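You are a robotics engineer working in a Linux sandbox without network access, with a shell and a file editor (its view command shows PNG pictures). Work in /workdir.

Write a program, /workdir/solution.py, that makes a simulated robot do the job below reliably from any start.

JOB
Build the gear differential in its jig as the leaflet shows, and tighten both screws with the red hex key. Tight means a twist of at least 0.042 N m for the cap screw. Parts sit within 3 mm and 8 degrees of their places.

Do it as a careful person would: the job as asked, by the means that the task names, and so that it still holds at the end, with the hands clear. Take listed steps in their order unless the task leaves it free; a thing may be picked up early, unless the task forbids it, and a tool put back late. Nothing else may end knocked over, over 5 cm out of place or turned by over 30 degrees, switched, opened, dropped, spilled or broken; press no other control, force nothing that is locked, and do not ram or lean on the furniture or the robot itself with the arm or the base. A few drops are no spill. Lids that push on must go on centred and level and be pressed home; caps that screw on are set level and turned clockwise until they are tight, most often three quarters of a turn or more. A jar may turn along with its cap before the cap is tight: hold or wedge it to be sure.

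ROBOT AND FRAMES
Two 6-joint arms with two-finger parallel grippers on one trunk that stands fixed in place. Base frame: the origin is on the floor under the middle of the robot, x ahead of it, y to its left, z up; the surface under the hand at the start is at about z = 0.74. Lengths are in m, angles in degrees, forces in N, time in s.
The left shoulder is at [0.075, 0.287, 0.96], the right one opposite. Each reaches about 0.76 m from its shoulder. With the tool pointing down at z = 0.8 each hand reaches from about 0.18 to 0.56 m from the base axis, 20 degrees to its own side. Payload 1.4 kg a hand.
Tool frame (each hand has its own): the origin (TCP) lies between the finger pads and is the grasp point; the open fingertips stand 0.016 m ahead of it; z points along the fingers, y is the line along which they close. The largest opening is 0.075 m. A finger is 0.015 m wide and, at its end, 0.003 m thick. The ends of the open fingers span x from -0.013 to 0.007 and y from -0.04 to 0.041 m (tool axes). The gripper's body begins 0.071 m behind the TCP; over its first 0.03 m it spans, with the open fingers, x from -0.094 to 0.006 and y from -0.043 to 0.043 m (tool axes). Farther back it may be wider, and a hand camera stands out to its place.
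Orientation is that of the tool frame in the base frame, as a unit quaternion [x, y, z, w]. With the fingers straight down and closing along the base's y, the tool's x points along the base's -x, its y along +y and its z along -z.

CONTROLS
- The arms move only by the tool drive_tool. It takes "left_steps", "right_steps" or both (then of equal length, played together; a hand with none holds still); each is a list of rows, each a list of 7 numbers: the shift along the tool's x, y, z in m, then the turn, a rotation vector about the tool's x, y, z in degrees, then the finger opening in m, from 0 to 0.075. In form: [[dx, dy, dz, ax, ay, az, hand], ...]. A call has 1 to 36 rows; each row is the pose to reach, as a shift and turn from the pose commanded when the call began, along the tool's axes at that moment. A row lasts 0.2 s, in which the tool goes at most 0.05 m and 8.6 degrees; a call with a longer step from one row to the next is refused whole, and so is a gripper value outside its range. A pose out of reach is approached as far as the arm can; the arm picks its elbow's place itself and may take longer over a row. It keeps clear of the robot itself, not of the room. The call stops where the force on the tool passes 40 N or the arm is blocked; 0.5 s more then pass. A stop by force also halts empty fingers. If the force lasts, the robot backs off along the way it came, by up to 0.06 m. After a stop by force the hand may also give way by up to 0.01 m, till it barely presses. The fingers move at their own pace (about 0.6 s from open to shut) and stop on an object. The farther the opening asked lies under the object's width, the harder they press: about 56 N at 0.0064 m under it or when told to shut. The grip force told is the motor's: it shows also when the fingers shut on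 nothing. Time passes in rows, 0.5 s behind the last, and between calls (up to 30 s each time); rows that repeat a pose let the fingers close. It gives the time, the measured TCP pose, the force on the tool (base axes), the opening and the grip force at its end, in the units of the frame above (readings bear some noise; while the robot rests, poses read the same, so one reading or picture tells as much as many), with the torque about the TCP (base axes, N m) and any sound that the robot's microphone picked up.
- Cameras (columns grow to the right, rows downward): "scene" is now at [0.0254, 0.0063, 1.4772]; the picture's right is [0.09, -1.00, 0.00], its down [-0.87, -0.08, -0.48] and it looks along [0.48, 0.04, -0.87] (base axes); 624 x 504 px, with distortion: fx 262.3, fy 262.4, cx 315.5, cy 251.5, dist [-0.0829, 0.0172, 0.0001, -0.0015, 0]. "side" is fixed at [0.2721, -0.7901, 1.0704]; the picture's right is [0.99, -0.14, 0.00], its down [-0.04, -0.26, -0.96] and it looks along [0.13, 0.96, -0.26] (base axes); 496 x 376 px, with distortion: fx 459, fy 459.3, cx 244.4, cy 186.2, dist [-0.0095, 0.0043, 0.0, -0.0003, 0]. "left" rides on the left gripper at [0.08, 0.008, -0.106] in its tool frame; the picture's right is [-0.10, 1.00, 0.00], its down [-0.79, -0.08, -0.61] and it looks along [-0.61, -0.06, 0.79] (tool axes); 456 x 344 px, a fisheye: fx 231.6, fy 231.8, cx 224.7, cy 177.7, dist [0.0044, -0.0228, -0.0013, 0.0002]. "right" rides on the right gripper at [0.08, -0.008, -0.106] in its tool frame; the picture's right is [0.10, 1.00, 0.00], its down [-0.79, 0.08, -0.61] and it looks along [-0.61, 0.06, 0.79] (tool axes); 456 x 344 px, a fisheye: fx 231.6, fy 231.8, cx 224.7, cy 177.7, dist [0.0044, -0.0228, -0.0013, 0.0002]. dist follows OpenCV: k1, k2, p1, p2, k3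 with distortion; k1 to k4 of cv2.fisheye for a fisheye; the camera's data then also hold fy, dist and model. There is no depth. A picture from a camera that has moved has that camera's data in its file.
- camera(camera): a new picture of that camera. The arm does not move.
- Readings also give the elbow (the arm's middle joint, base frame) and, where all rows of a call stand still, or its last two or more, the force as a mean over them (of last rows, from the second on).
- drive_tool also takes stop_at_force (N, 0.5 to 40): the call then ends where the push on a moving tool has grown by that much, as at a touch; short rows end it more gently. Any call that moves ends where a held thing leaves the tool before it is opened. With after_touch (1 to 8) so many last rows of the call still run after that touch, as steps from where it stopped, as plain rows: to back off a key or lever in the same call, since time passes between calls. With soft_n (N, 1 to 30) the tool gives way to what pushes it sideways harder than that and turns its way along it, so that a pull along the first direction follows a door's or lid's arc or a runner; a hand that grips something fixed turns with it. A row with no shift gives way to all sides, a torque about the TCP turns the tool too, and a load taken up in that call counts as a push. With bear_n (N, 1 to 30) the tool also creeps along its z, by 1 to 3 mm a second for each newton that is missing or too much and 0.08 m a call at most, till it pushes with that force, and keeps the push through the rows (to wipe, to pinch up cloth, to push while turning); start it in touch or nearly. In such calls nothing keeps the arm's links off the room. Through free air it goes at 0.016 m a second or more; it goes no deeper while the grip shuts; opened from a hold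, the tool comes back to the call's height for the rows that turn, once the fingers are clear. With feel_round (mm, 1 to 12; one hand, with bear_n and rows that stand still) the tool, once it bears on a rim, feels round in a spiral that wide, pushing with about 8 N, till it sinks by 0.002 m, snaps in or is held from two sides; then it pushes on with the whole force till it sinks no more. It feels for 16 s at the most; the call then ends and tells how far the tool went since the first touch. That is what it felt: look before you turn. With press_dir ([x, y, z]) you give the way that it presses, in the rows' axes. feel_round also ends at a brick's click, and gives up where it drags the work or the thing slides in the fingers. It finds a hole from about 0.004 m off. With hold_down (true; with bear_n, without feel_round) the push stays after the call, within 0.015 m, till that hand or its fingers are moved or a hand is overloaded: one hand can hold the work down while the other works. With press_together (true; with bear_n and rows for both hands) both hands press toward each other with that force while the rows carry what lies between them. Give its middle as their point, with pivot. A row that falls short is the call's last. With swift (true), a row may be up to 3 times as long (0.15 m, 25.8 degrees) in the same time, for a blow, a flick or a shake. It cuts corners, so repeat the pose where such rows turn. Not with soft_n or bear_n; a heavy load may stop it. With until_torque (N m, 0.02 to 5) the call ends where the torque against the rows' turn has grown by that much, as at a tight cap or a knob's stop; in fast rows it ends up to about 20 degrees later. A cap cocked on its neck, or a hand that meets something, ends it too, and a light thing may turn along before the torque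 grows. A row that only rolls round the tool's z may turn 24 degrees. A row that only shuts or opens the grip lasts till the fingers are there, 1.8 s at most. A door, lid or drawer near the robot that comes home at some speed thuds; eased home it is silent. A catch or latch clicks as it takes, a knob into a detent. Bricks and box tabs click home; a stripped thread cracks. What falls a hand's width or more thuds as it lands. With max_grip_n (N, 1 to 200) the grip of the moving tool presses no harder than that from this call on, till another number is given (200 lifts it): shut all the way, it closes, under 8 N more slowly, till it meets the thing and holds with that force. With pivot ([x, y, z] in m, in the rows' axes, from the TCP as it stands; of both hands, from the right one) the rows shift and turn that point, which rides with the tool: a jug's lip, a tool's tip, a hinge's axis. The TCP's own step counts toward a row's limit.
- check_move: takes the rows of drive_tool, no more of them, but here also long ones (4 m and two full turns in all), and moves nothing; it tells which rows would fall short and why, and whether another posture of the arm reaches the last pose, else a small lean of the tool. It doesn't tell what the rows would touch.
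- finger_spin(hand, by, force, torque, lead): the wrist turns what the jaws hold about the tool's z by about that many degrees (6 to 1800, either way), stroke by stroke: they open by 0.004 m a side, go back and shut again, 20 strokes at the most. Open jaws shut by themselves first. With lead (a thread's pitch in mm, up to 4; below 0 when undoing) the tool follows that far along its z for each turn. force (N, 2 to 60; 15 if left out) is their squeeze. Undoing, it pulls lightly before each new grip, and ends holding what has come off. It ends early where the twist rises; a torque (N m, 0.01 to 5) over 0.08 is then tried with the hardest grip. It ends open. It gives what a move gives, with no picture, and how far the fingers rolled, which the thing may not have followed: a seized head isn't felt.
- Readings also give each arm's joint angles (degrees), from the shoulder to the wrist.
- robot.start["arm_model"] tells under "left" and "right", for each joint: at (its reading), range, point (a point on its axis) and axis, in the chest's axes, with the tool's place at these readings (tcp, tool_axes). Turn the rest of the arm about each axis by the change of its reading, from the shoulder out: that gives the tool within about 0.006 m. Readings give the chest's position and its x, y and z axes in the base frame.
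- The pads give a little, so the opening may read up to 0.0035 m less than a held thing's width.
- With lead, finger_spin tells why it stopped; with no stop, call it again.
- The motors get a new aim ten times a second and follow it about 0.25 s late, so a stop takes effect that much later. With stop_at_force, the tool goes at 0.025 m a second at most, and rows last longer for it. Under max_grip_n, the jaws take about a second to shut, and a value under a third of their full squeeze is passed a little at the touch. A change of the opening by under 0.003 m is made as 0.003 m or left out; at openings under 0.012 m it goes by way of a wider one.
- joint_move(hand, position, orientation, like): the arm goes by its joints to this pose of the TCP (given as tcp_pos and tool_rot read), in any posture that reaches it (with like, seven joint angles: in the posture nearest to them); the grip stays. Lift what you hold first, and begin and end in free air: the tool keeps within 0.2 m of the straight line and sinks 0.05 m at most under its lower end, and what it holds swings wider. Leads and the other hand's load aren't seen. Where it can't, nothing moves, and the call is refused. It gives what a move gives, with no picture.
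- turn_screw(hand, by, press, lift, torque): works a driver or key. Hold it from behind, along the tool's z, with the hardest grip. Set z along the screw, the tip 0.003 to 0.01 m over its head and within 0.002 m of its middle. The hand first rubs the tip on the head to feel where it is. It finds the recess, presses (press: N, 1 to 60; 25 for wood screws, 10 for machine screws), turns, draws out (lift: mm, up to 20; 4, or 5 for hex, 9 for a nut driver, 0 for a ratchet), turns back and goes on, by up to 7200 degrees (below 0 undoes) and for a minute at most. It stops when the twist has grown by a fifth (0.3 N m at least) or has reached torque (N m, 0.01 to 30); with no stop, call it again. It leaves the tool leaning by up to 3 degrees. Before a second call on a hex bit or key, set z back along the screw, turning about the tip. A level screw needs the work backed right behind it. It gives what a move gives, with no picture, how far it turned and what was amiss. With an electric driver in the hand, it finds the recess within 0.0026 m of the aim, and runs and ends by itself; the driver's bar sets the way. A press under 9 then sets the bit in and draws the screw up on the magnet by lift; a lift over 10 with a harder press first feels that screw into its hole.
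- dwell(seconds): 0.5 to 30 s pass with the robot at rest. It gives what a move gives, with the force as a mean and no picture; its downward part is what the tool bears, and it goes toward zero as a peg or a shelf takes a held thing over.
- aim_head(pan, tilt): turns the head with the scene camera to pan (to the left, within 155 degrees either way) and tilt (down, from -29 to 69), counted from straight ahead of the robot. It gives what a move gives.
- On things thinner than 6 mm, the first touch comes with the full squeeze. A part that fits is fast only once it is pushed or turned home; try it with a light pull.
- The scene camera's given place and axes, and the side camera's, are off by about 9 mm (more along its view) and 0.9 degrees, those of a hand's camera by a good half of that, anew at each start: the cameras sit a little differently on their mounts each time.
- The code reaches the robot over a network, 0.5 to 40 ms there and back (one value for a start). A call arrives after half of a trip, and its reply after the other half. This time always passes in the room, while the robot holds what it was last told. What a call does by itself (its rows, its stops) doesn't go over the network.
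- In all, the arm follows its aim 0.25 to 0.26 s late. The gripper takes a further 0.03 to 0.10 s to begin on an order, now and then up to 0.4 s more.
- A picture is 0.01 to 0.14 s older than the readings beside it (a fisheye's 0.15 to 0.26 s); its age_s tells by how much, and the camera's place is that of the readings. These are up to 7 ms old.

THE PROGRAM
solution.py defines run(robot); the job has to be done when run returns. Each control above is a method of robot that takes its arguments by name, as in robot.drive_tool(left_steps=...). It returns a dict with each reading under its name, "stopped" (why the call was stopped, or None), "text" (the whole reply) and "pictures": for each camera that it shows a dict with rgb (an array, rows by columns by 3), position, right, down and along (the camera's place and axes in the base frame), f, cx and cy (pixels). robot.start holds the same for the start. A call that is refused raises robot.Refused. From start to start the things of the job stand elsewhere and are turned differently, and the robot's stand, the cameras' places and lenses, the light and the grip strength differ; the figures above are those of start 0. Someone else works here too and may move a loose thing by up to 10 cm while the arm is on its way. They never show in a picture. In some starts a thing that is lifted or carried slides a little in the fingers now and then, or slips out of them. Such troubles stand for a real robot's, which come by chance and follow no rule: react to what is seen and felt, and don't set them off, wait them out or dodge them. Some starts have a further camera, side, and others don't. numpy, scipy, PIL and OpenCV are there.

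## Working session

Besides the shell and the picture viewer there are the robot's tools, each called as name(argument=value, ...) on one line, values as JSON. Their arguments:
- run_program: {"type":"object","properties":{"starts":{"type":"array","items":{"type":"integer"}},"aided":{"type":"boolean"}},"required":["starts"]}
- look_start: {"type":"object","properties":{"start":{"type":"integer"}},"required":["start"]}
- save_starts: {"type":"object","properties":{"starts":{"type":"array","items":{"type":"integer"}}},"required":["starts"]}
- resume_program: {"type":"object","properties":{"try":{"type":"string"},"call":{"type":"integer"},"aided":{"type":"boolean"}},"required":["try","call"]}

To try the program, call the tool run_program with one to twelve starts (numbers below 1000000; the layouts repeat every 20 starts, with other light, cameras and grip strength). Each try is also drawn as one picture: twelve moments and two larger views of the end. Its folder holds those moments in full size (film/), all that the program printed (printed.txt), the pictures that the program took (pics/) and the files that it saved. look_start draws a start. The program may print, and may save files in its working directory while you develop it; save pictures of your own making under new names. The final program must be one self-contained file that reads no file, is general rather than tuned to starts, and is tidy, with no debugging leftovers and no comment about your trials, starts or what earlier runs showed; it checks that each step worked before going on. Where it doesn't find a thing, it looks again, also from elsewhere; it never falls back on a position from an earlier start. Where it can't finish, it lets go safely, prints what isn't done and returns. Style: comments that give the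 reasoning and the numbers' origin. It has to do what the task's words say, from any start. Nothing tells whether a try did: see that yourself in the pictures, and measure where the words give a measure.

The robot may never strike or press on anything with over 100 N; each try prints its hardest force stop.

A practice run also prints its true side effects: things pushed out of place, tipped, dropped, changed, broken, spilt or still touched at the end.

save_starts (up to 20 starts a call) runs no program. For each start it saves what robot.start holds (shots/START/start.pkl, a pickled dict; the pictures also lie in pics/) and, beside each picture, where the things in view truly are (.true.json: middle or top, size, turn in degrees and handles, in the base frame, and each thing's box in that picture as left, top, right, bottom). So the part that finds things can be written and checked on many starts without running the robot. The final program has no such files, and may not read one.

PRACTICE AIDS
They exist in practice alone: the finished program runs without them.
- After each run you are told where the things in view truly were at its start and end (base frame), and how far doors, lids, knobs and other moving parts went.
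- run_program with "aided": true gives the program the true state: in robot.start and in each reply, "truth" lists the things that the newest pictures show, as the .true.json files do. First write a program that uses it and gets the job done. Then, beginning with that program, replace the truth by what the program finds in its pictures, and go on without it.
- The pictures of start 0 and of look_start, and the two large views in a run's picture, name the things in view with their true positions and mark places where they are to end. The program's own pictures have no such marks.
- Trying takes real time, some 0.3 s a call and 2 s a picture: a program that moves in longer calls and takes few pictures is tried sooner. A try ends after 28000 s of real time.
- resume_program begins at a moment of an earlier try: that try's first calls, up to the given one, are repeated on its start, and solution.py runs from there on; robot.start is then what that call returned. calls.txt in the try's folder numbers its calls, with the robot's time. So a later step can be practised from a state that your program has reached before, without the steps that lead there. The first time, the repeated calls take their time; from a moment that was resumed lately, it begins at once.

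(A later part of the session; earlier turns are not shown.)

View /workdir/view/a.png

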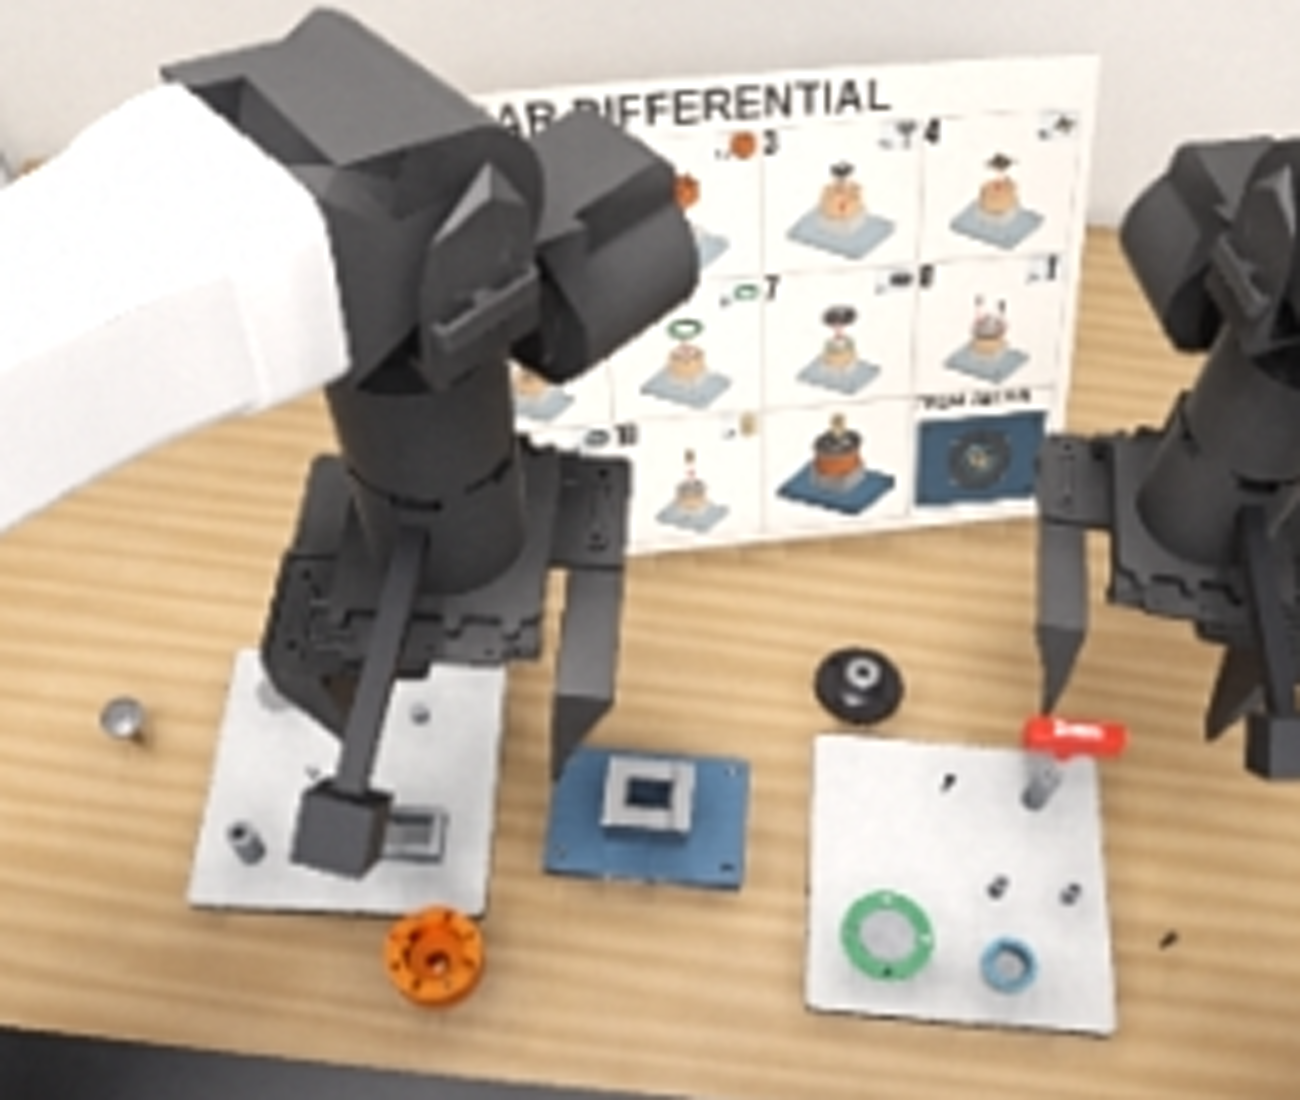

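View /workdir/view/b.png

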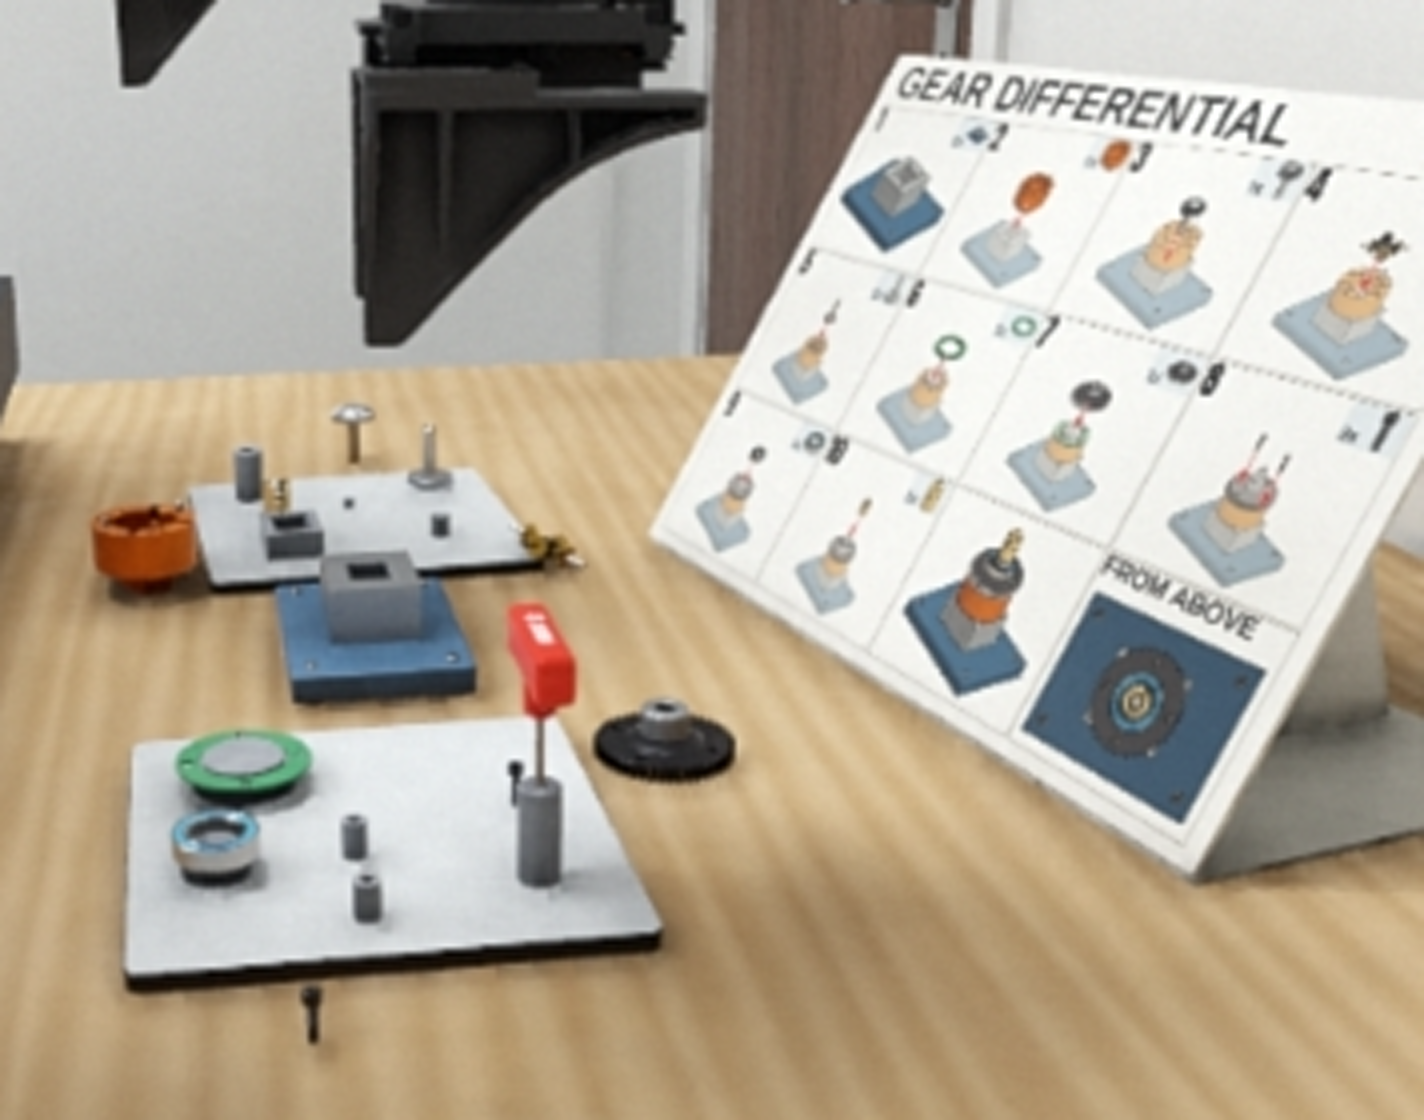

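```bash
cd /workdir; cat > tr.py <<'E'
import json,glob,numpy as np,pickle
def truth(s):
    T=[]
    for c in ['scene','left','right','side']:
        try: d=json.load(open(f'shots/{s}/pics/000_{c}.true.json'))
        except: continue
        for t in d['things']:
            if not any(t['name']==u['name'] and t['centre']==u['centre'] for u in T): T.append(t)
    return T
if __name__=='__main__':
  from collections import defaultdict
  D=defaultdict(list)
  for s in range(20):
    for t in truth(s): D[t['name']].append((s,t))
  for n,l in D.items():
    print('==',n, set(tuple(t['size']) for s,t in l))
    print('; '.join('%d:(%d,%d,%d) y%d t%d'%(s,*[round(1000*x) for x in t['centre']],t['yaw'],t['tilt']) for s,t in l))
  for s in range(20):
    d=pickle.load(open(f'shots/{s}/start.pkl','rb'))
    print(s,d['left_tcp_pos'],d['right_tcp_pos'],d['chest position'],d['head pan, tilt'],{c:(p['rgb'].shape[:2],p['f']) for c,p in d['pictures'].items()})
E
python3 tr.py
```

```text
== differential case {(0.054, 0.054, 0.044)}
0:(248,132,762) y120 t0; 1:(245,128,762) y81 t0; 2:(256,288,762) y46 t0; 3:(300,126,770) y-84 t2; 4:(435,44,766) y11 t87; 5:(346,64,762) y-171 t0; 6:(421,207,766) y-177 t87; 7:(239,197,764) y-162 t45; 8:(350,344,762) y87 t0; 9:(451,243,770) y177 t0; 10:(321,183,770) y64 t1; 11:(302,193,770) y41 t0; 12:(339,74,770) y24 t2; 13:(229,267,762) y-95 t38; 14:(330,214,770) y95 t2; 15:(214,202,766) y-94 t87; 16:(305,210,770) y-152 t1; 17:(239,160,764) y-159 t45; 18:(455,51,767) y-175 t90; 19:(259,270,770) y-31 t2
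== sun gear {(0.028, 0.028, 0.038)}
0:(380,352,759) y91 t0; 0:(418,265,767) y-86 t180; 1:(364,384,759) y28 t0; 1:(410,285,767) y-90 t180; 2:(347,262,767) y3 t0; 2:(400,225,767) y-94 t180; 3:(355,226,767) y13 t0; 3:(416,230,767) y-78 t180; 4:(466,320,759) y-108 t0; 4:(548,230,767) y-90 t180; 5:(576,315,759) y129 t0; 5:(510,185,767) y-90 t180; 6:(435,484,759) y-30 t0; 6:(500,377,767) y-92 t180; 7:(373,369,759) y-118 t0; 7:(410,285,767) y-90 t180; 8:(443,417,767) y-155 t0; 8:(510,385,767) y-90 t180; 9:(429,459,759) y26 t0; 9:(515,363,767) y-98 t180; 10:(368,299,767) y71 t0; 10:(449,285,767) y-84 t180; 11:(311,279,759) y84 t0; 11:(410,235,767) y-90 t180; 12:(395,230,750) y-179 t72; 12:(473,173,767) y-93 t180; 13:(321,251,767) y-110 t0; 13:(401,233,767) y-92 t180; 14:(335,364,767) y-15 t0; 14:(460,335,767) y-90 t180; 15:(325,289,749) y14 t71; 15:(410,235,767) y-90 t180; 16:(382,433,759) y-131 t0; 16:(422,357,767) y-85 t180; 17:(281,382,759) y119 t0; 17:(410,285,767) y-90 t180; 18:(501,231,767) y-167 t0; 18:(560,235,767) y-90 t180; 19:(360,360,767) y87 t0; 19:(407,316,767) y-102 t180
== planet cross {(0.049, 0.049, 0.015)}
0:(464,134,751) y-44 t25; 1:(460,142,748) y54 t5; 2:(399,151,758) y133 t12; 3:(421,83,755) y15 t33; 4:(546,165,755) y-80 t0; 5:(367,235,748) y-38 t6; 6:(414,356,755) y26 t0; 7:(395,163,757) y-175 t12; 8:(521,314,755) y-98 t0; 9:(546,288,751) y134 t24; 10:(512,194,748) y-29 t6; 11:(386,173,755) y20 t0; 12:(504,29,751) y135 t23; 13:(381,85,751) y65 t25; 14:(498,189,751) y165 t18; 15:(425,82,751) y116 t24; 16:(262,288,748) y3 t5; 17:(460,183,749) y4 t5; 18:(612,137,748) y-29 t7; 19:(391,240,755) y105 t0
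== gasket {(0.054, 0.054, 0.002)}
0:(289,-126,758) y-90 t0; 1:(290,-144,758) y-85 t0; 2:(316,-203,758) y-88 t0; 3:(321,-171,758) y-95 t0; 4:(444,-200,758) y-89 t0; 5:(375,-245,758) y-84 t0; 6:(416,-53,758) y-93 t0; 7:(333,-148,758) y-90 t0; 8:(398,-47,758) y-93 t0; 9:(409,-62,758) y-82 t0; 10:(363,-120,758) y-91 t0; 11:(321,-200,758) y-89 t0; 12:(360,-245,758) y-90 t0; 13:(291,-180,758) y-88 t0; 14:(364,-101,758) y-88 t0; 15:(321,-193,758) y-90 t0; 16:(310,-95,758) y-90 t0; 17:(310,-145,758) y-90 t0; 18:(410,-182,758) y-89 t0; 19:(281,-82,758) y-91 t0
== ring gear {(0.059, 0.059, 0.021)}
0:(464,-109,750) y-40 t0; 1:(461,-132,750) y102 t0; 2:(431,-202,758) y43 t0; 3:(461,-141,756) y44 t12; 4:(565,-153,758) y-15 t14; 5:(461,-236,758) y-84 t0; 6:(555,-64,758) y-60 t15; 7:(459,-157,758) y7 t0; 8:(562,-3,750) y168 t0; 9:(553,-8,756) y63 t11; 10:(502,-131,758) y92 t15; 11:(459,-165,757) y76 t14; 12:(307,-395,755) y-133 t10; 13:(397,-141,758) y-78 t0; 14:(474,-68,758) y90 t0; 15:(431,-164,758) y40 t0; 16:(464,-34,755) y-19 t8; 17:(383,-86,756) y-4 t11; 18:(527,-171,758) y-116 t0; 19:(373,-47,758) y-97 t0
== hub bearing {(0.032, 0.032, 0.008)}
0:(276,-196,760) y-90 t0; 1:(283,-215,760) y-85 t0; 2:(305,-273,760) y-88 t0; 3:(302,-240,760) y-95 t0; 4:(432,-270,760) y-89 t0; 5:(370,-316,760) y-84 t0; 6:(399,-122,760) y-93 t0; 7:(320,-218,760) y-90 t0; 8:(382,-116,760) y-93 t0; 9:(406,-133,760) y-82 t0; 10:(348,-190,760) y-91 t0; 11:(309,-270,760) y-89 t0; 12:(347,-315,760) y-90 t0; 13:(281,-251,760) y-88 t0; 14:(353,-172,760) y-88 t0; 15:(308,-263,760) y-90 t0; 16:(297,-165,760) y-90 t0; 17:(297,-215,760) y-90 t0; 18:(398,-252,760) y-89 t0; 19:(267,-152,760) y-91 t0
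== drive cup {(0.016, 0.016, 0.022)}
0:(322,218,759) y-171 t0; 1:(270,192,759) y57 t0; 2:(236,177,748) y-96 t88; 3:(373,162,759) y102 t0; 4:(386,223,748) y90 t90; 5:(456,27,751) y-167 t0; 6:(518,431,748) y-5 t90; 7:(319,217,759) y0 t0; 8:(474,227,751) y0 t0; 9:(501,434,751) y112 t0; 10:(419,226,759) y-47 t0; 11:(323,72,748) y-179 t90; 12:(460,239,751) y-111 t0; 13:(458,278,751) y-44 t0; 14:(473,378,751) y-173 t0; 15:(386,195,759) y178 t0; 16:(391,172,751) y127 t0; 17:(322,148,759) y-165 t0; 18:(554,103,759) y-158 t0; 19:(304,166,748) y-17 t88
== cap screw {(0.007, 0.007, 0.018)}
0:(391,-162,757) y123 t0; 0:(303,-295,749) y-140 t0; 1:(360,-135,757) y-175 t0; 1:(293,-259,757) y-130 t0; 2:(378,-140,749) y-110 t0; 2:(319,-322,757) y89 t0; 3:(421,-343,749) y178 t0; 3:(285,-352,749) y102 t0; 4:(450,-157,757) y169 t0; 4:(514,-363,749) y-110 t0; 5:(449,-365,757) y123 t0; 6:(545,16,749) y-79 t0; 6:(417,-171,757) y25 t0; 7:(246,-165,749) y-29 t0; 7:(323,-339,749) y-88 t0; 8:(375,-2,757) y57 t0; 9:(407,-187,757) y-10 t0; 10:(298,-92,749) y-30 t0; 10:(379,-296,749) y40 t0; 12:(510,-317,749) y-53 t0; 12:(392,-408,749) y-157 t0; 13:(265,-316,757) y-145 t0; 16:(281,-208,757) y58 t0; 17:(376,-313,749) y109 t0; 18:(587,-287,749) y-13 t0; 18:(443,-308,757) y-104 t0; 19:(456,-145,749) y72 t0; 19:(354,-289,749) y167 t0
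== red hex key {(0.056, 0.014, 0.094)}
0:(389,-218,795) y-90 t0; 1:(397,-229,795) y-85 t0; 2:(419,-293,795) y-88 t0; 3:(413,-272,795) y-95 t0; 4:(545,-292,795) y-89 t0; 5:(484,-327,795) y-84 t0; 6:(511,-151,795) y-93 t0; 7:(433,-241,795) y-90 t0; 8:(494,-144,795) y-93 t0; 9:(521,-141,795) y-82 t0; 10:(461,-215,795) y-91 t0; 11:(422,-291,795) y-89 t0; 12:(460,-338,795) y-90 t0; 13:(395,-269,795) y-88 t0; 14:(467,-191,795) y-88 t0; 15:(421,-285,795) y-90 t0; 16:(410,-188,795) y-90 t0; 17:(410,-238,795) y-90 t0; 18:(512,-273,795) y-89 t0; 19:(380,-176,795) y-91 t0
== flange board {(0.18, 0.18, 0.044)}
0:(334,-171,762) y-90 t0; 1:(339,-186,762) y-85 t0; 2:(362,-246,762) y-88 t0; 3:(362,-220,762) y-95 t0; 4:(490,-244,762) y-89 t0; 5:(424,-285,762) y-84 t0; 6:(458,-100,762) y-93 t0; 7:(378,-193,762) y-90 t0; 8:(441,-94,762) y-93 t0; 9:(460,-101,762) y-82 t0; 10:(407,-166,762) y-91 t0; 11:(367,-244,762) y-89 t0; 12:(405,-290,762) y-90 t0; 13:(338,-224,762) y-88 t0; 14:(411,-145,762) y-88 t0; 15:(366,-237,762) y-90 t0; 16:(355,-140,762) y-90 t0; 17:(355,-190,762) y-90 t0; 18:(456,-226,762) y-89 t0; 19:(326,-128,762) y-91 t0
== differential jig {(0.12, 0.084, 0.043)}
0:(355,20,761) y-90 t0; 1:(355,20,761) y-90 t0; 2:(355,-30,761) y-90 t0; 3:(355,-30,761) y-90 t0; 4:(505,-30,761) y-90 t0; 5:(455,-80,761) y-90 t0; 6:(455,120,761) y-90 t0; 7:(355,20,761) y-90 t0; 9:(455,120,761) y-90 t0; 10:(405,20,761) y-90 t0; 11:(355,-30,761) y-90 t0; 12:(405,-80,761) y-90 t0; 13:(355,-30,761) y-90 t0; 14:(405,70,761) y-90 t0; 15:(355,-30,761) y-90 t0; 16:(355,70,761) y-90 t0; 17:(355,20,761) y-90 t0; 18:(505,-30,761) y-90 t0; 19:(355,70,761) y-90 t0
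== gear board {(0.18, 0.18, 0.039)}
0:(366,206,759) y-86 t0; 1:(355,230,759) y-90 t0; 2:(342,174,759) y-94 t0; 3:(374,165,759) y-78 t0; 4:(493,175,759) y-90 t0; 5:(455,130,759) y-90 t0; 6:(442,324,759) y-92 t0; 7:(355,230,759) y-90 t0; 8:(455,330,759) y-90 t0; 9:(453,317,759) y-98 t0; 10:(401,224,759) y-84 t0; 11:(355,180,759) y-90 t0; 12:(415,120,759) y-93 t0; 13:(345,179,759) y-92 t0; 14:(405,280,759) y-90 t0; 15:(355,180,759) y-90 t0; 16:(371,298,759) y-85 t0; 17:(355,230,759) y-90 t0; 18:(505,180,759) y-90 t0; 19:(341,274,759) y-102 t0
== differential leaflet {(0.42, 0.193, 0.265)}
0:(668,-21,873) y-77 t0; 2:(658,-21,873) y-85 t0; 3:(681,-66,873) y-91 t0; 5:(736,-162,873) y-79 t0; 6:(755,108,873) y-102 t0; 7:(657,118,873) y-100 t0; 9:(735,198,873) y-84 t0; 11:(680,-5,873) y-106 t0; 13:(651,-46,873) y-103 t0; 14:(729,68,873) y-86 t0; 15:(669,15,873) y-97 t0; 16:(647,26,873) y-85 t0; 17:(635,-21,873) y-94 t0; 19:(667,61,873) y-77 t0
== towel tray {(0.22, 0.2, 0.03)}
8:(375,-695,755) y-90 t0; 9:(375,-695,755) y-90 t0; 14:(325,-745,755) y-90 t0
0 [0.2547, 0.0919, 1.0238] [0.3371, -0.2038, 0.964] [-0.0, -0.0001, 0.96] [5.1, 61.0] {'scene': ((504, 624), 262.3), 'right': ((344, 456), 231.6), 'left': ((344, 456), 231.6), 'side': ((376, 496), 459.0)}
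1 [0.2764, 0.439, 0.9609] [0.2995, -0.1459, 0.9949] [-0.0001, 0.0, 0.9602] [11.1, 61.6] {'scene': ((504, 624), 346.1), 'right': ((344, 456), 231.6), 'left': ((344, 456), 231.6), 'side': ((376, 496), 496.8)}
2 [0.3087, 0.1216, 0.9644] [0.3322, -0.2134, 0.9642] [0.0001, 0.0, 0.9602] [-2.4, 66.2] {'scene': ((504, 624), 314.9), 'right': ((344, 456), 231.6), 'left': ((344, 456), 231.6), 'side': ((376, 496), 455.9)}
3 [0.264, 0.0636, 0.9652] [0.339, -0.2857, 0.9638] [-0.0002, 0.0001, 0.96] [-5.7, 63.1] {'scene': ((504, 624), 280.3), 'right': ((344, 456), 231.6), 'left': ((344, 456), 231.6), 'side': ((376, 496), 496.8)}
4 [0.2842, 0.4301, 0.9624] [0.3342, -0.204, 0.9643] [-0.0002, -0.0, 0.9602] [9.0, 49.8] {'scene': ((504, 624), 286.5), 'right': ((344, 456), 231.6), 'left': ((344, 456), 231.6), 'side': ((376, 496), 456.1)}
5 [0.2914, 0.4146, 0.9616] [0.3263, -0.2249, 0.9633] [-0.0, -0.0001, 0.9598] [-2.9, 58.5] {'scene': ((504, 624), 337.6), 'right': ((344, 456), 231.6), 'left': ((344, 456), 231.6), 'side': ((376, 496), 431.1)}
6 [0.3588, 0.2522, 0.9637] [0.3215, -0.084, 0.9648] [-0.0001, -0.0001, 0.96] [14.1, 59.0] {'scene': ((504, 624), 280.3), 'right': ((344, 456), 231.6), 'left': ((344, 456), 231.6), 'side': ((376, 496), 496.8)}
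7 [0.3025, 0.1361, 0.9644] [0.3349, -0.2063, 0.9637] [0.0, -0.0001, 0.96] [6.7, 65.9] {'scene': ((504, 624), 277.1), 'right': ((344, 456), 231.6), 'left': ((344, 456), 231.6), 'side': ((376, 496), 406.0)}
8 [0.2201, 0.5099, 1.0207] [0.2931, -0.4085, 0.9611] [-0.0001, 0.0001, 0.9598] [11.1, 60.8] {'scene': ((504, 624), 296.1), 'right': ((344, 456), 231.6), 'left': ((344, 456), 231.6), 'side': ((376, 496), 496.8)}
9 [0.3376, 0.205, 0.964] [0.2846, -0.4327, 0.9816] [0.0001, -0.0, 0.96] [6.0, 56.1] {'scene': ((504, 624), 275.0), 'right': ((344, 456), 231.6), 'left': ((344, 456), 231.6), 'side': ((376, 496), 496.8)}
10 [0.3022, 0.1405, 0.9643] [0.3055, -0.1306, 0.9992] [-0.0001, 0.0001, 0.96] [4.4, 62.1] {'scene': ((504, 624), 306.8), 'right': ((344, 456), 231.6), 'left': ((344, 456), 231.6), 'side': ((376, 496), 442.8)}
11 [0.269, 0.0531, 0.9648] [0.2799, -0.1808, 1.005] [-0.0001, 0.0001, 0.9599] [-7.4, 58.8] {'scene': ((504, 624), 292.9), 'right': ((344, 456), 231.6), 'left': ((344, 456), 231.6), 'side': ((376, 496), 463.1)}
12 [0.3033, 0.3865, 0.9642] [0.3257, -0.3071, 1.0126] [-0.0001, -0.0, 0.9599] [-5.1, 54.2] {'scene': ((504, 624), 311.9), 'right': ((344, 456), 231.6), 'left': ((344, 456), 231.6), 'side': ((376, 496), 395.3)}
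13 [0.2718, 0.0283, 0.9651] [0.3345, -0.2075, 0.9636] [0.0001, 0.0001, 0.9599] [3.5, 65.4] {'scene': ((504, 624), 310.9), 'right': ((344, 456), 231.6), 'left': ((344, 456), 231.6), 'side': ((376, 496), 496.8)}
14 [0.31, 0.1229, 1.0008] [0.2637, -0.4616, 1.0141] [-0.0001, -0.0, 0.9601] [27.6, 61.6] {'scene': ((504, 624), 263.5), 'right': ((344, 456), 231.6), 'left': ((344, 456), 231.6), 'side': ((376, 496), 479.1)}
15 [0.2692, 0.0515, 0.9652] [0.3438, -0.1914, 0.9642] [-0.0001, 0.0, 0.9601] [-4.7, 66.8] {'scene': ((504, 624), 352.7), 'right': ((344, 456), 231.6), 'left': ((344, 456), 231.6), 'side': ((376, 496), 402.3)}
16 [0.3276, 0.2242, 1.0053] [0.248, -0.1091, 1.0162] [0.0001, 0.0001, 0.96] [16.2, 63.1] {'scene': ((504, 624), 352.5), 'right': ((344, 456), 231.6), 'left': ((344, 456), 231.6), 'side': ((376, 496), 496.8)}
17 [0.324, 0.0838, 0.9651] [0.3066, -0.1387, 0.9948] [0.0, 0.0001, 0.9598] [7.4, 65.7] {'scene': ((504, 624), 273.5), 'right': ((344, 456), 231.6), 'left': ((344, 456), 231.6), 'side': ((376, 496), 486.0)}
18 [0.2886, 0.4255, 0.9608] [0.3279, -0.219, 0.9642] [-0.0001, 0.0002, 0.96] [5.9, 54.8] {'scene': ((504, 624), 265.0), 'right': ((344, 456), 231.6), 'left': ((344, 456), 231.6), 'side': ((376, 496), 496.8)}
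19 [0.2952, 0.1554, 1.0187] [0.3166, -0.0977, 0.965] [0.0001, -0.0001, 0.9601] [6.6, 65.3] {'scene': ((504, 624), 308.4), 'right': ((344, 456), 231.6), 'left': ((344, 456), 231.6), 'side': ((376, 496), 435.0)}
```

look_start(start=4)

```text
t: 0.0
left_tcp_pos: [0.2842, 0.4301, 0.9624]
left_tool_rot: [-0.004, 1.0, 0.001, -0.004]
left_ft_force: [-0.6, 0.2, 0.1]
left_wrist_torque: [0.02, -0.01, 0.02]
left_opening: 0.0751
left_grip_force: 0.1
left_joint angles: [-25.8, 6.1, 0.0, 102.3, 71.9, 90.3, -25.2]
left_elbow: [0.1032, 0.3212, 1.2229]
right_tcp_pos: [0.3342, -0.204, 0.9643]
right_tool_rot: [-0.003, 1.0, 0.004, -0.006]
right_ft_force: [-1.3, -0.3, 0.0]
right_wrist_torque: [0.02, 0.04, -0.03]
right_opening: 0.0751
right_grip_force: 0.2
right_joint angles: [16.5, 13.7, 0.0, 92.8, 73.9, 89.4, 16.1]
right_elbow: [0.1392, -0.2761, 1.2161]
chest position: [-0.0002, -0.0, 0.9602]
chest axes: [[1.0, 0.0, 0.0], [0.0, 1.0, 0.0], [0.0, 0.0, 1.0]]
head pan, tilt: [9.0, 49.8]
pictures: runs/002_start4/pics/000_scene.png, runs/002_start4/pics/000_right.png, runs/002_start4/pics/000_left.png, runs/002_start4/pics/000_side.png
```

```bash
cd /workdir; python3 - <<'E'
import cv2,numpy as np,json
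from tr import truth
for part,rng in enumerate([range(0,6),range(6,12),range(12,20)]):
    tiles=[]
    for s in rng:
        im=cv2.imread(f'shots/{s}/pics/000_side.png')
        d=json.load(open(f'shots/{s}/pics/000_side.true.json'))
        b=np.array([t['box'] for t in d['things'] if 'box' in t and 'leaflet' not in t['name'] and 'towel' not in t['name']])
        x0,y0=b[:,:2].min(0)-10;x1,y1=b[:,2:].max(0)+10
        c=im[max(y0,0):y1,max(x0,0):x1]
        k=min(620/c.shape[1],480/c.shape[0])
        c=cv2.resize(c,None,fx=k,fy=k,interpolation=cv2.INTER_CUBIC)
        t=np.zeros((481,621,3),np.uint8);t[:c.shape[0],:c.shape[1]]=c
        cv2.putText(t,str(s),(5,25),0,1,(0,0,255),2)
        tiles.append(t)
    while len(tiles)%3: tiles.append(np.zeros_like(tiles[0]))
    cv2.imwrite(f'view/m{part}.png',np.vstack([np.hstack(tiles[i:i+3]) for i in range(0,len(tiles),3)]))
E
```

```text
(no output)
```

View /workdir/view/m0.png

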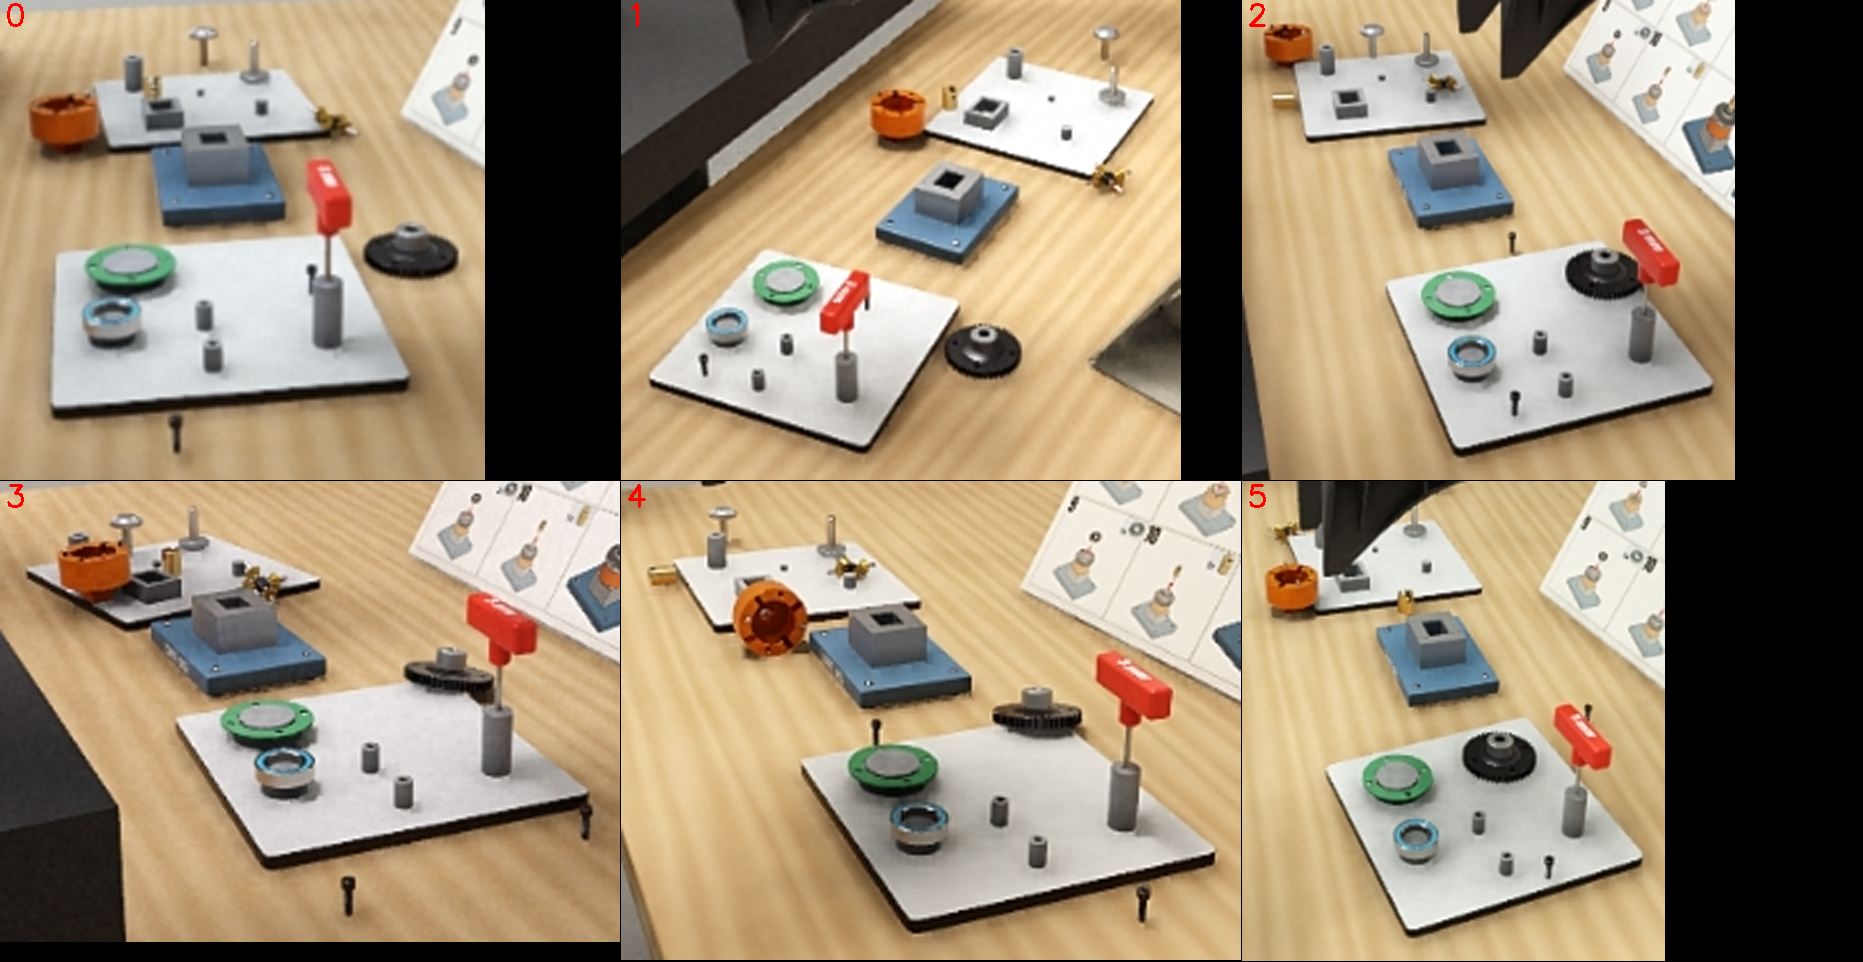

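View /workdir/view/m2.png

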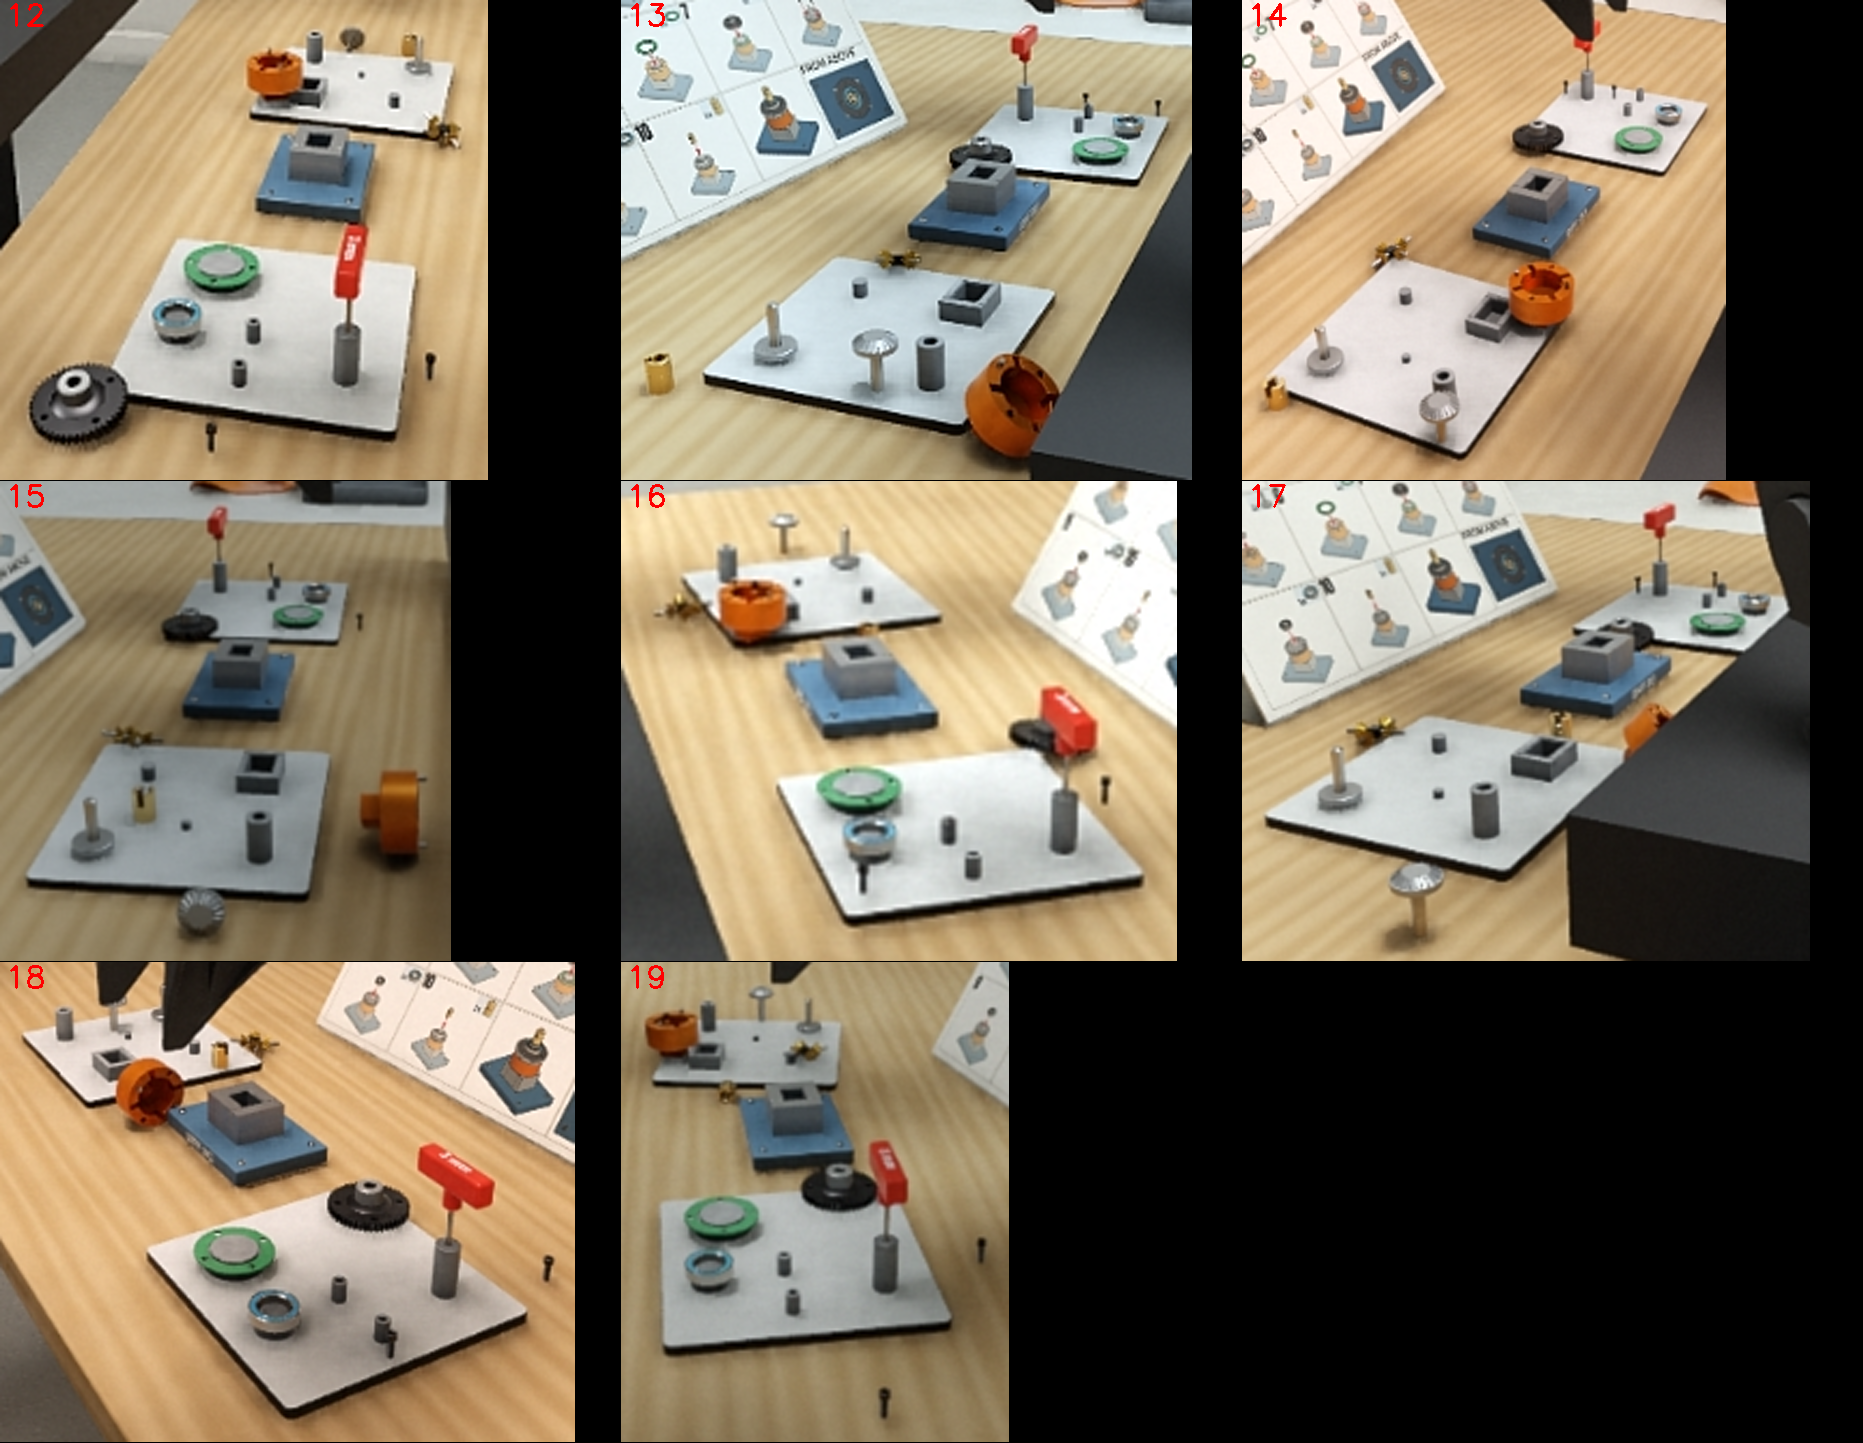

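```bash
cd /workdir; cat > solution.py <<'E'
import numpy as np, cv2, time, os, sys, pickle
from scipy.spatial.transform import Rotation as Rot
def pose(r,h):
    T=np.eye(4);T[:3,:3]=Rot.from_quat(r[h+'_tool_rot']).as_matrix();T[:3,3]=r[h+'_tcp_pos'];return T
def down(p,yaw=0,pitch=0):
    T=np.eye(4);T[:3,:3]=Rot.from_euler('z',yaw,degrees=True).as_matrix()@Rot.from_euler('y',180-pitch,degrees=True).as_matrix();T[:3,3]=p;return T
def run(robot):
    print(os.getcwd(),[a for a in dir(robot) if not a.startswith('_')])
    cmd={h:pose(robot.start,h) for h in('left','right')}
    def go(h,T,op=0.075,**k):
        D=np.linalg.inv(cmd[h])@T
        rv=Rot.from_matrix(D[:3,:3]).as_rotvec(degrees=True)
        n=int(max(np.linalg.norm(D[:3,3])/0.03,np.linalg.norm(rv)/6))+1
        rows=[[*(D[:3,3]*(i+1)/n),*(rv*(i+1)/n),op] for i in range(n)]
        t0=time.time()
        r=robot.drive_tool(**{h+'_steps':[[float(x) for x in w] for w in rows]},**k)
        cmd[h]=T
        E=np.linalg.inv(T)@pose(r,h)
        print('go',h,T[:3,3],'err',np.round(1000*(pose(r,h)[:3,3]-T[:3,3]),1),np.round(Rot.from_matrix(E[:3,:3]).as_rotvec(degrees=True),2),r['stopped'],list(r.get('pictures',{})),'t',r['t'],'real',round(time.time()-t0,2))
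        return r
    def cam(c):
        t0=time.time();r=robot.camera(camera=c);print('cam',c,time.time()-t0,r['t']);return r
    r=go('left',down([0.3,0.35,0.96]));print(r['text'],r.keys())
    r=go('right',down([0.42,-0.05,0.97],0,25));r=cam('right');print(r['text'],r.keys(),r.get('truth'))
    for y,z in((0.06,0.93),(-0.03,0.93),(-0.12,0.93),(-0.13,0.85),(-0.04,0.85),(0.05,0.85)):
        go('right',down([0.53+ (z-0.85)*0.6+0.22*(0.02-y),y,z+0.02],13,25));cam('right')
    go('right',down([0.36,0.02,0.9],0,0));cam('right')
    go('right',down([0.37,0.02,0.83],0,0));cam('right')
    go('right',down([0.32,-0.16,0.88],0,0));cam('right')
    go('right',down([0.30,-0.15,0.81],0,0));cam('right')
    go('right',down([0.32,-0.12,0.88],0,0))
    go('right',down([0.47,-0.1,0.88],0,0))
    go('right',down([0.47,-0.1,0.80],0,0));cam('right')
    go('right',down([0.47,-0.1,0.9],0,0))
    go('right',down([0.3,-0.3,0.95],0,0))
    for p in([0.27,0.13,0.83],[0.33,0.22,0.82],[0.39,0.35,0.82],[0.43,0.265,0.83],[0.47,0.134,0.80]):
        go('left',down([p[0],p[1],0.88]));go('left',down(p));cam('left');go('left',down([p[0],p[1],0.88]))
    go('left',down([0.3,0.45,0.96]))
    cam('scene')
E
```

```text
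(no output)
```

run_program(starts=[0], aided=true)

```text
start 0: the program crashed; ended at 4 s after 3 calls; force stops 0; side effects: none; picture: runs/003_start0/film.png
truly, at the start (base frame, m): differential case middle [0.248, 0.132, 0.762], turned 120.0 degrees; sun gear middle [0.38, 0.352, 0.759], turned 91.0 degrees; planet cross middle [0.464, 0.134, 0.751], turned -44.0 degrees; sun gear middle [0.418, 0.265, 0.767], turned -86.0 degrees; gasket middle [0.289, -0.126, 0.758], turned -90.0 degrees; ring gear middle [0.464, -0.109, 0.75], turned -40.0 degrees; hub bearing middle [0.276, -0.196, 0.76], turned -90.0 degrees; drive cup middle [0.322, 0.218, 0.759], turned -171.0 degrees; cap screw middle [0.391, -0.162, 0.757], turned 123.0 degrees; cap screw middle [0.303, -0.295, 0.749], turned -140.0 degrees; red hex key middle [0.389, -0.218, 0.795], turned -90.0 degrees; flange board middle [0.334, -0.171, 0.762], turned -90.0 degrees; differential jig middle [0.355, 0.02, 0.761], turned -90.0 degrees; gear board middle [0.366, 0.206, 0.759], turned -86.0 degrees; differential leaflet middle [0.668, -0.021, 0.873], turned -77.0 degrees
truly, at the end (base frame, m): differential case middle [0.248, 0.132, 0.762], turned 120.0 degrees; sun gear middle [0.38, 0.352, 0.759], turned 91.0 degrees; planet cross middle [0.464, 0.134, 0.751], turned -44.0 degrees; sun gear middle [0.418, 0.265, 0.767], turned -86.0 degrees; gasket middle [0.289, -0.126, 0.758], turned -90.0 degrees; ring gear middle [0.464, -0.109, 0.75], turned -40.0 degrees; hub bearing middle [0.276, -0.196, 0.76], turned -90.0 degrees; drive cup middle [0.322, 0.218, 0.759], turned -171.0 degrees; cap screw middle [0.391, -0.162, 0.757], turned 123.0 degrees; cap screw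 middle [0.303, -0.295, 0.749], turned -140.0 degrees; red hex key middle [0.389, -0.218, 0.795], turned -90.0 degrees; differential jig middle [0.355, 0.02, 0.761], turned -90.0 degrees; flange board middle [0.334, -0.171, 0.762], turned -90.0 degrees; gear board middle [0.366, 0.206, 0.759], turned -86.0 degrees; differential leaflet middle [0.668, -0.021, 0.873], turned -77.0 degrees
/workdir/runs/003_start0 ['Refused', 'start']
go left [0.3  0.35 0.96] err [-0.8 -4.2  4. ] [ 0.11 -0.23 -1.83] None [] t 2.4 real 1.09
t: 2.4
left_tcp_pos: [0.2992, 0.3458, 0.964]
left_tool_rot: [-0.016, 1.0, -0.001, 0.002]
left_ft_force: [0.2, -0.5, -0.8]
left_wrist_torque: [-0.04, 0.05, 0.05]
left_opening: 0.075
left_grip_force: 0.1
left_joint angles: [-9.5, 3.2, 0.0, 104.9, 71.7, 89.9, -7.7]
left_elbow: [0.094, 0.3061, 1.2242]
right_tcp_pos: [0.3372, -0.2039, 0.964]
right_tool_rot: [-0.003, 1.0, 0.006, 0.001]
right_ft_force: [0.6, -0.1, 0.1]
right_wrist_torque: [0.02, 0.01, -0.03]
right_opening: 0.075
right_grip_force: 0.1
right_joint angles: [16.4, 13.6, 0.0, 92.9, 73.2, 89.3, 16.1]
right_elbow: [0.139, -0.277, 1.217]
left joints allow a turn about the tool's z of: [110.0, -130.0]
chest position: [-0.0, -0.0001, 0.96]
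chest axes: [[1.0, 0.0, 0.0], [0.0, 1.0, 0.0], [0.0, 0.0, 1.0]]
head pan, tilt: [5.1, 61.0] dict_keys(['stopped', 'text', 't', 'left_tcp_pos', 'left_tool_rot', 'left_ft_force', 'left_wrist_torque', 'left_opening', 'left_grip_force', 'left_joint angles', 'left_elbow', 'right_tcp_pos', 'right_tool_rot', 'right_ft_force', 'right_wrist_torque', 'right_opening', 'right_grip_force', 'right_joint angles', 'right_elbow', "left joints allow a turn about the tool's z of", 'chest position', 'chest axes', 'head pan, tilt', 'truth', 'pictures'])
go right [ 0.42 -0.05  0.97] err [-9.  -4.2  0.6] [-0.67  2.04 -0.91] None [] t 4.1 real 0.73
Traceback (most recent call last):
  File "solution.py", line 24, in run
    r=go('right',down([0.42,-0.05,0.97],0,25));r=cam('right');print(r['text'],r.keys(),r.get('truth'))
                                                 ~~~^^^^^^^^^
  File "solution.py", line 22, in cam
    t0=time.time();r=robot.camera(camera=c);print('cam',c,time.time()-t0,r['t']);return r
                                                                         ~^^^^^
KeyError: 't'
```

```bash
cd /workdir; sed -i "s/print('cam',c,time.time()-t0,r\['t'\])/print('cam',c,time.time()-t0)/" solution.py; sed -i "s/print(r\['text'\],r.keys(),r.get('truth'))/print(r['text'],r.keys(),str(r.get('truth'))[:600])/" solution.py
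```

```text
(no output)
```

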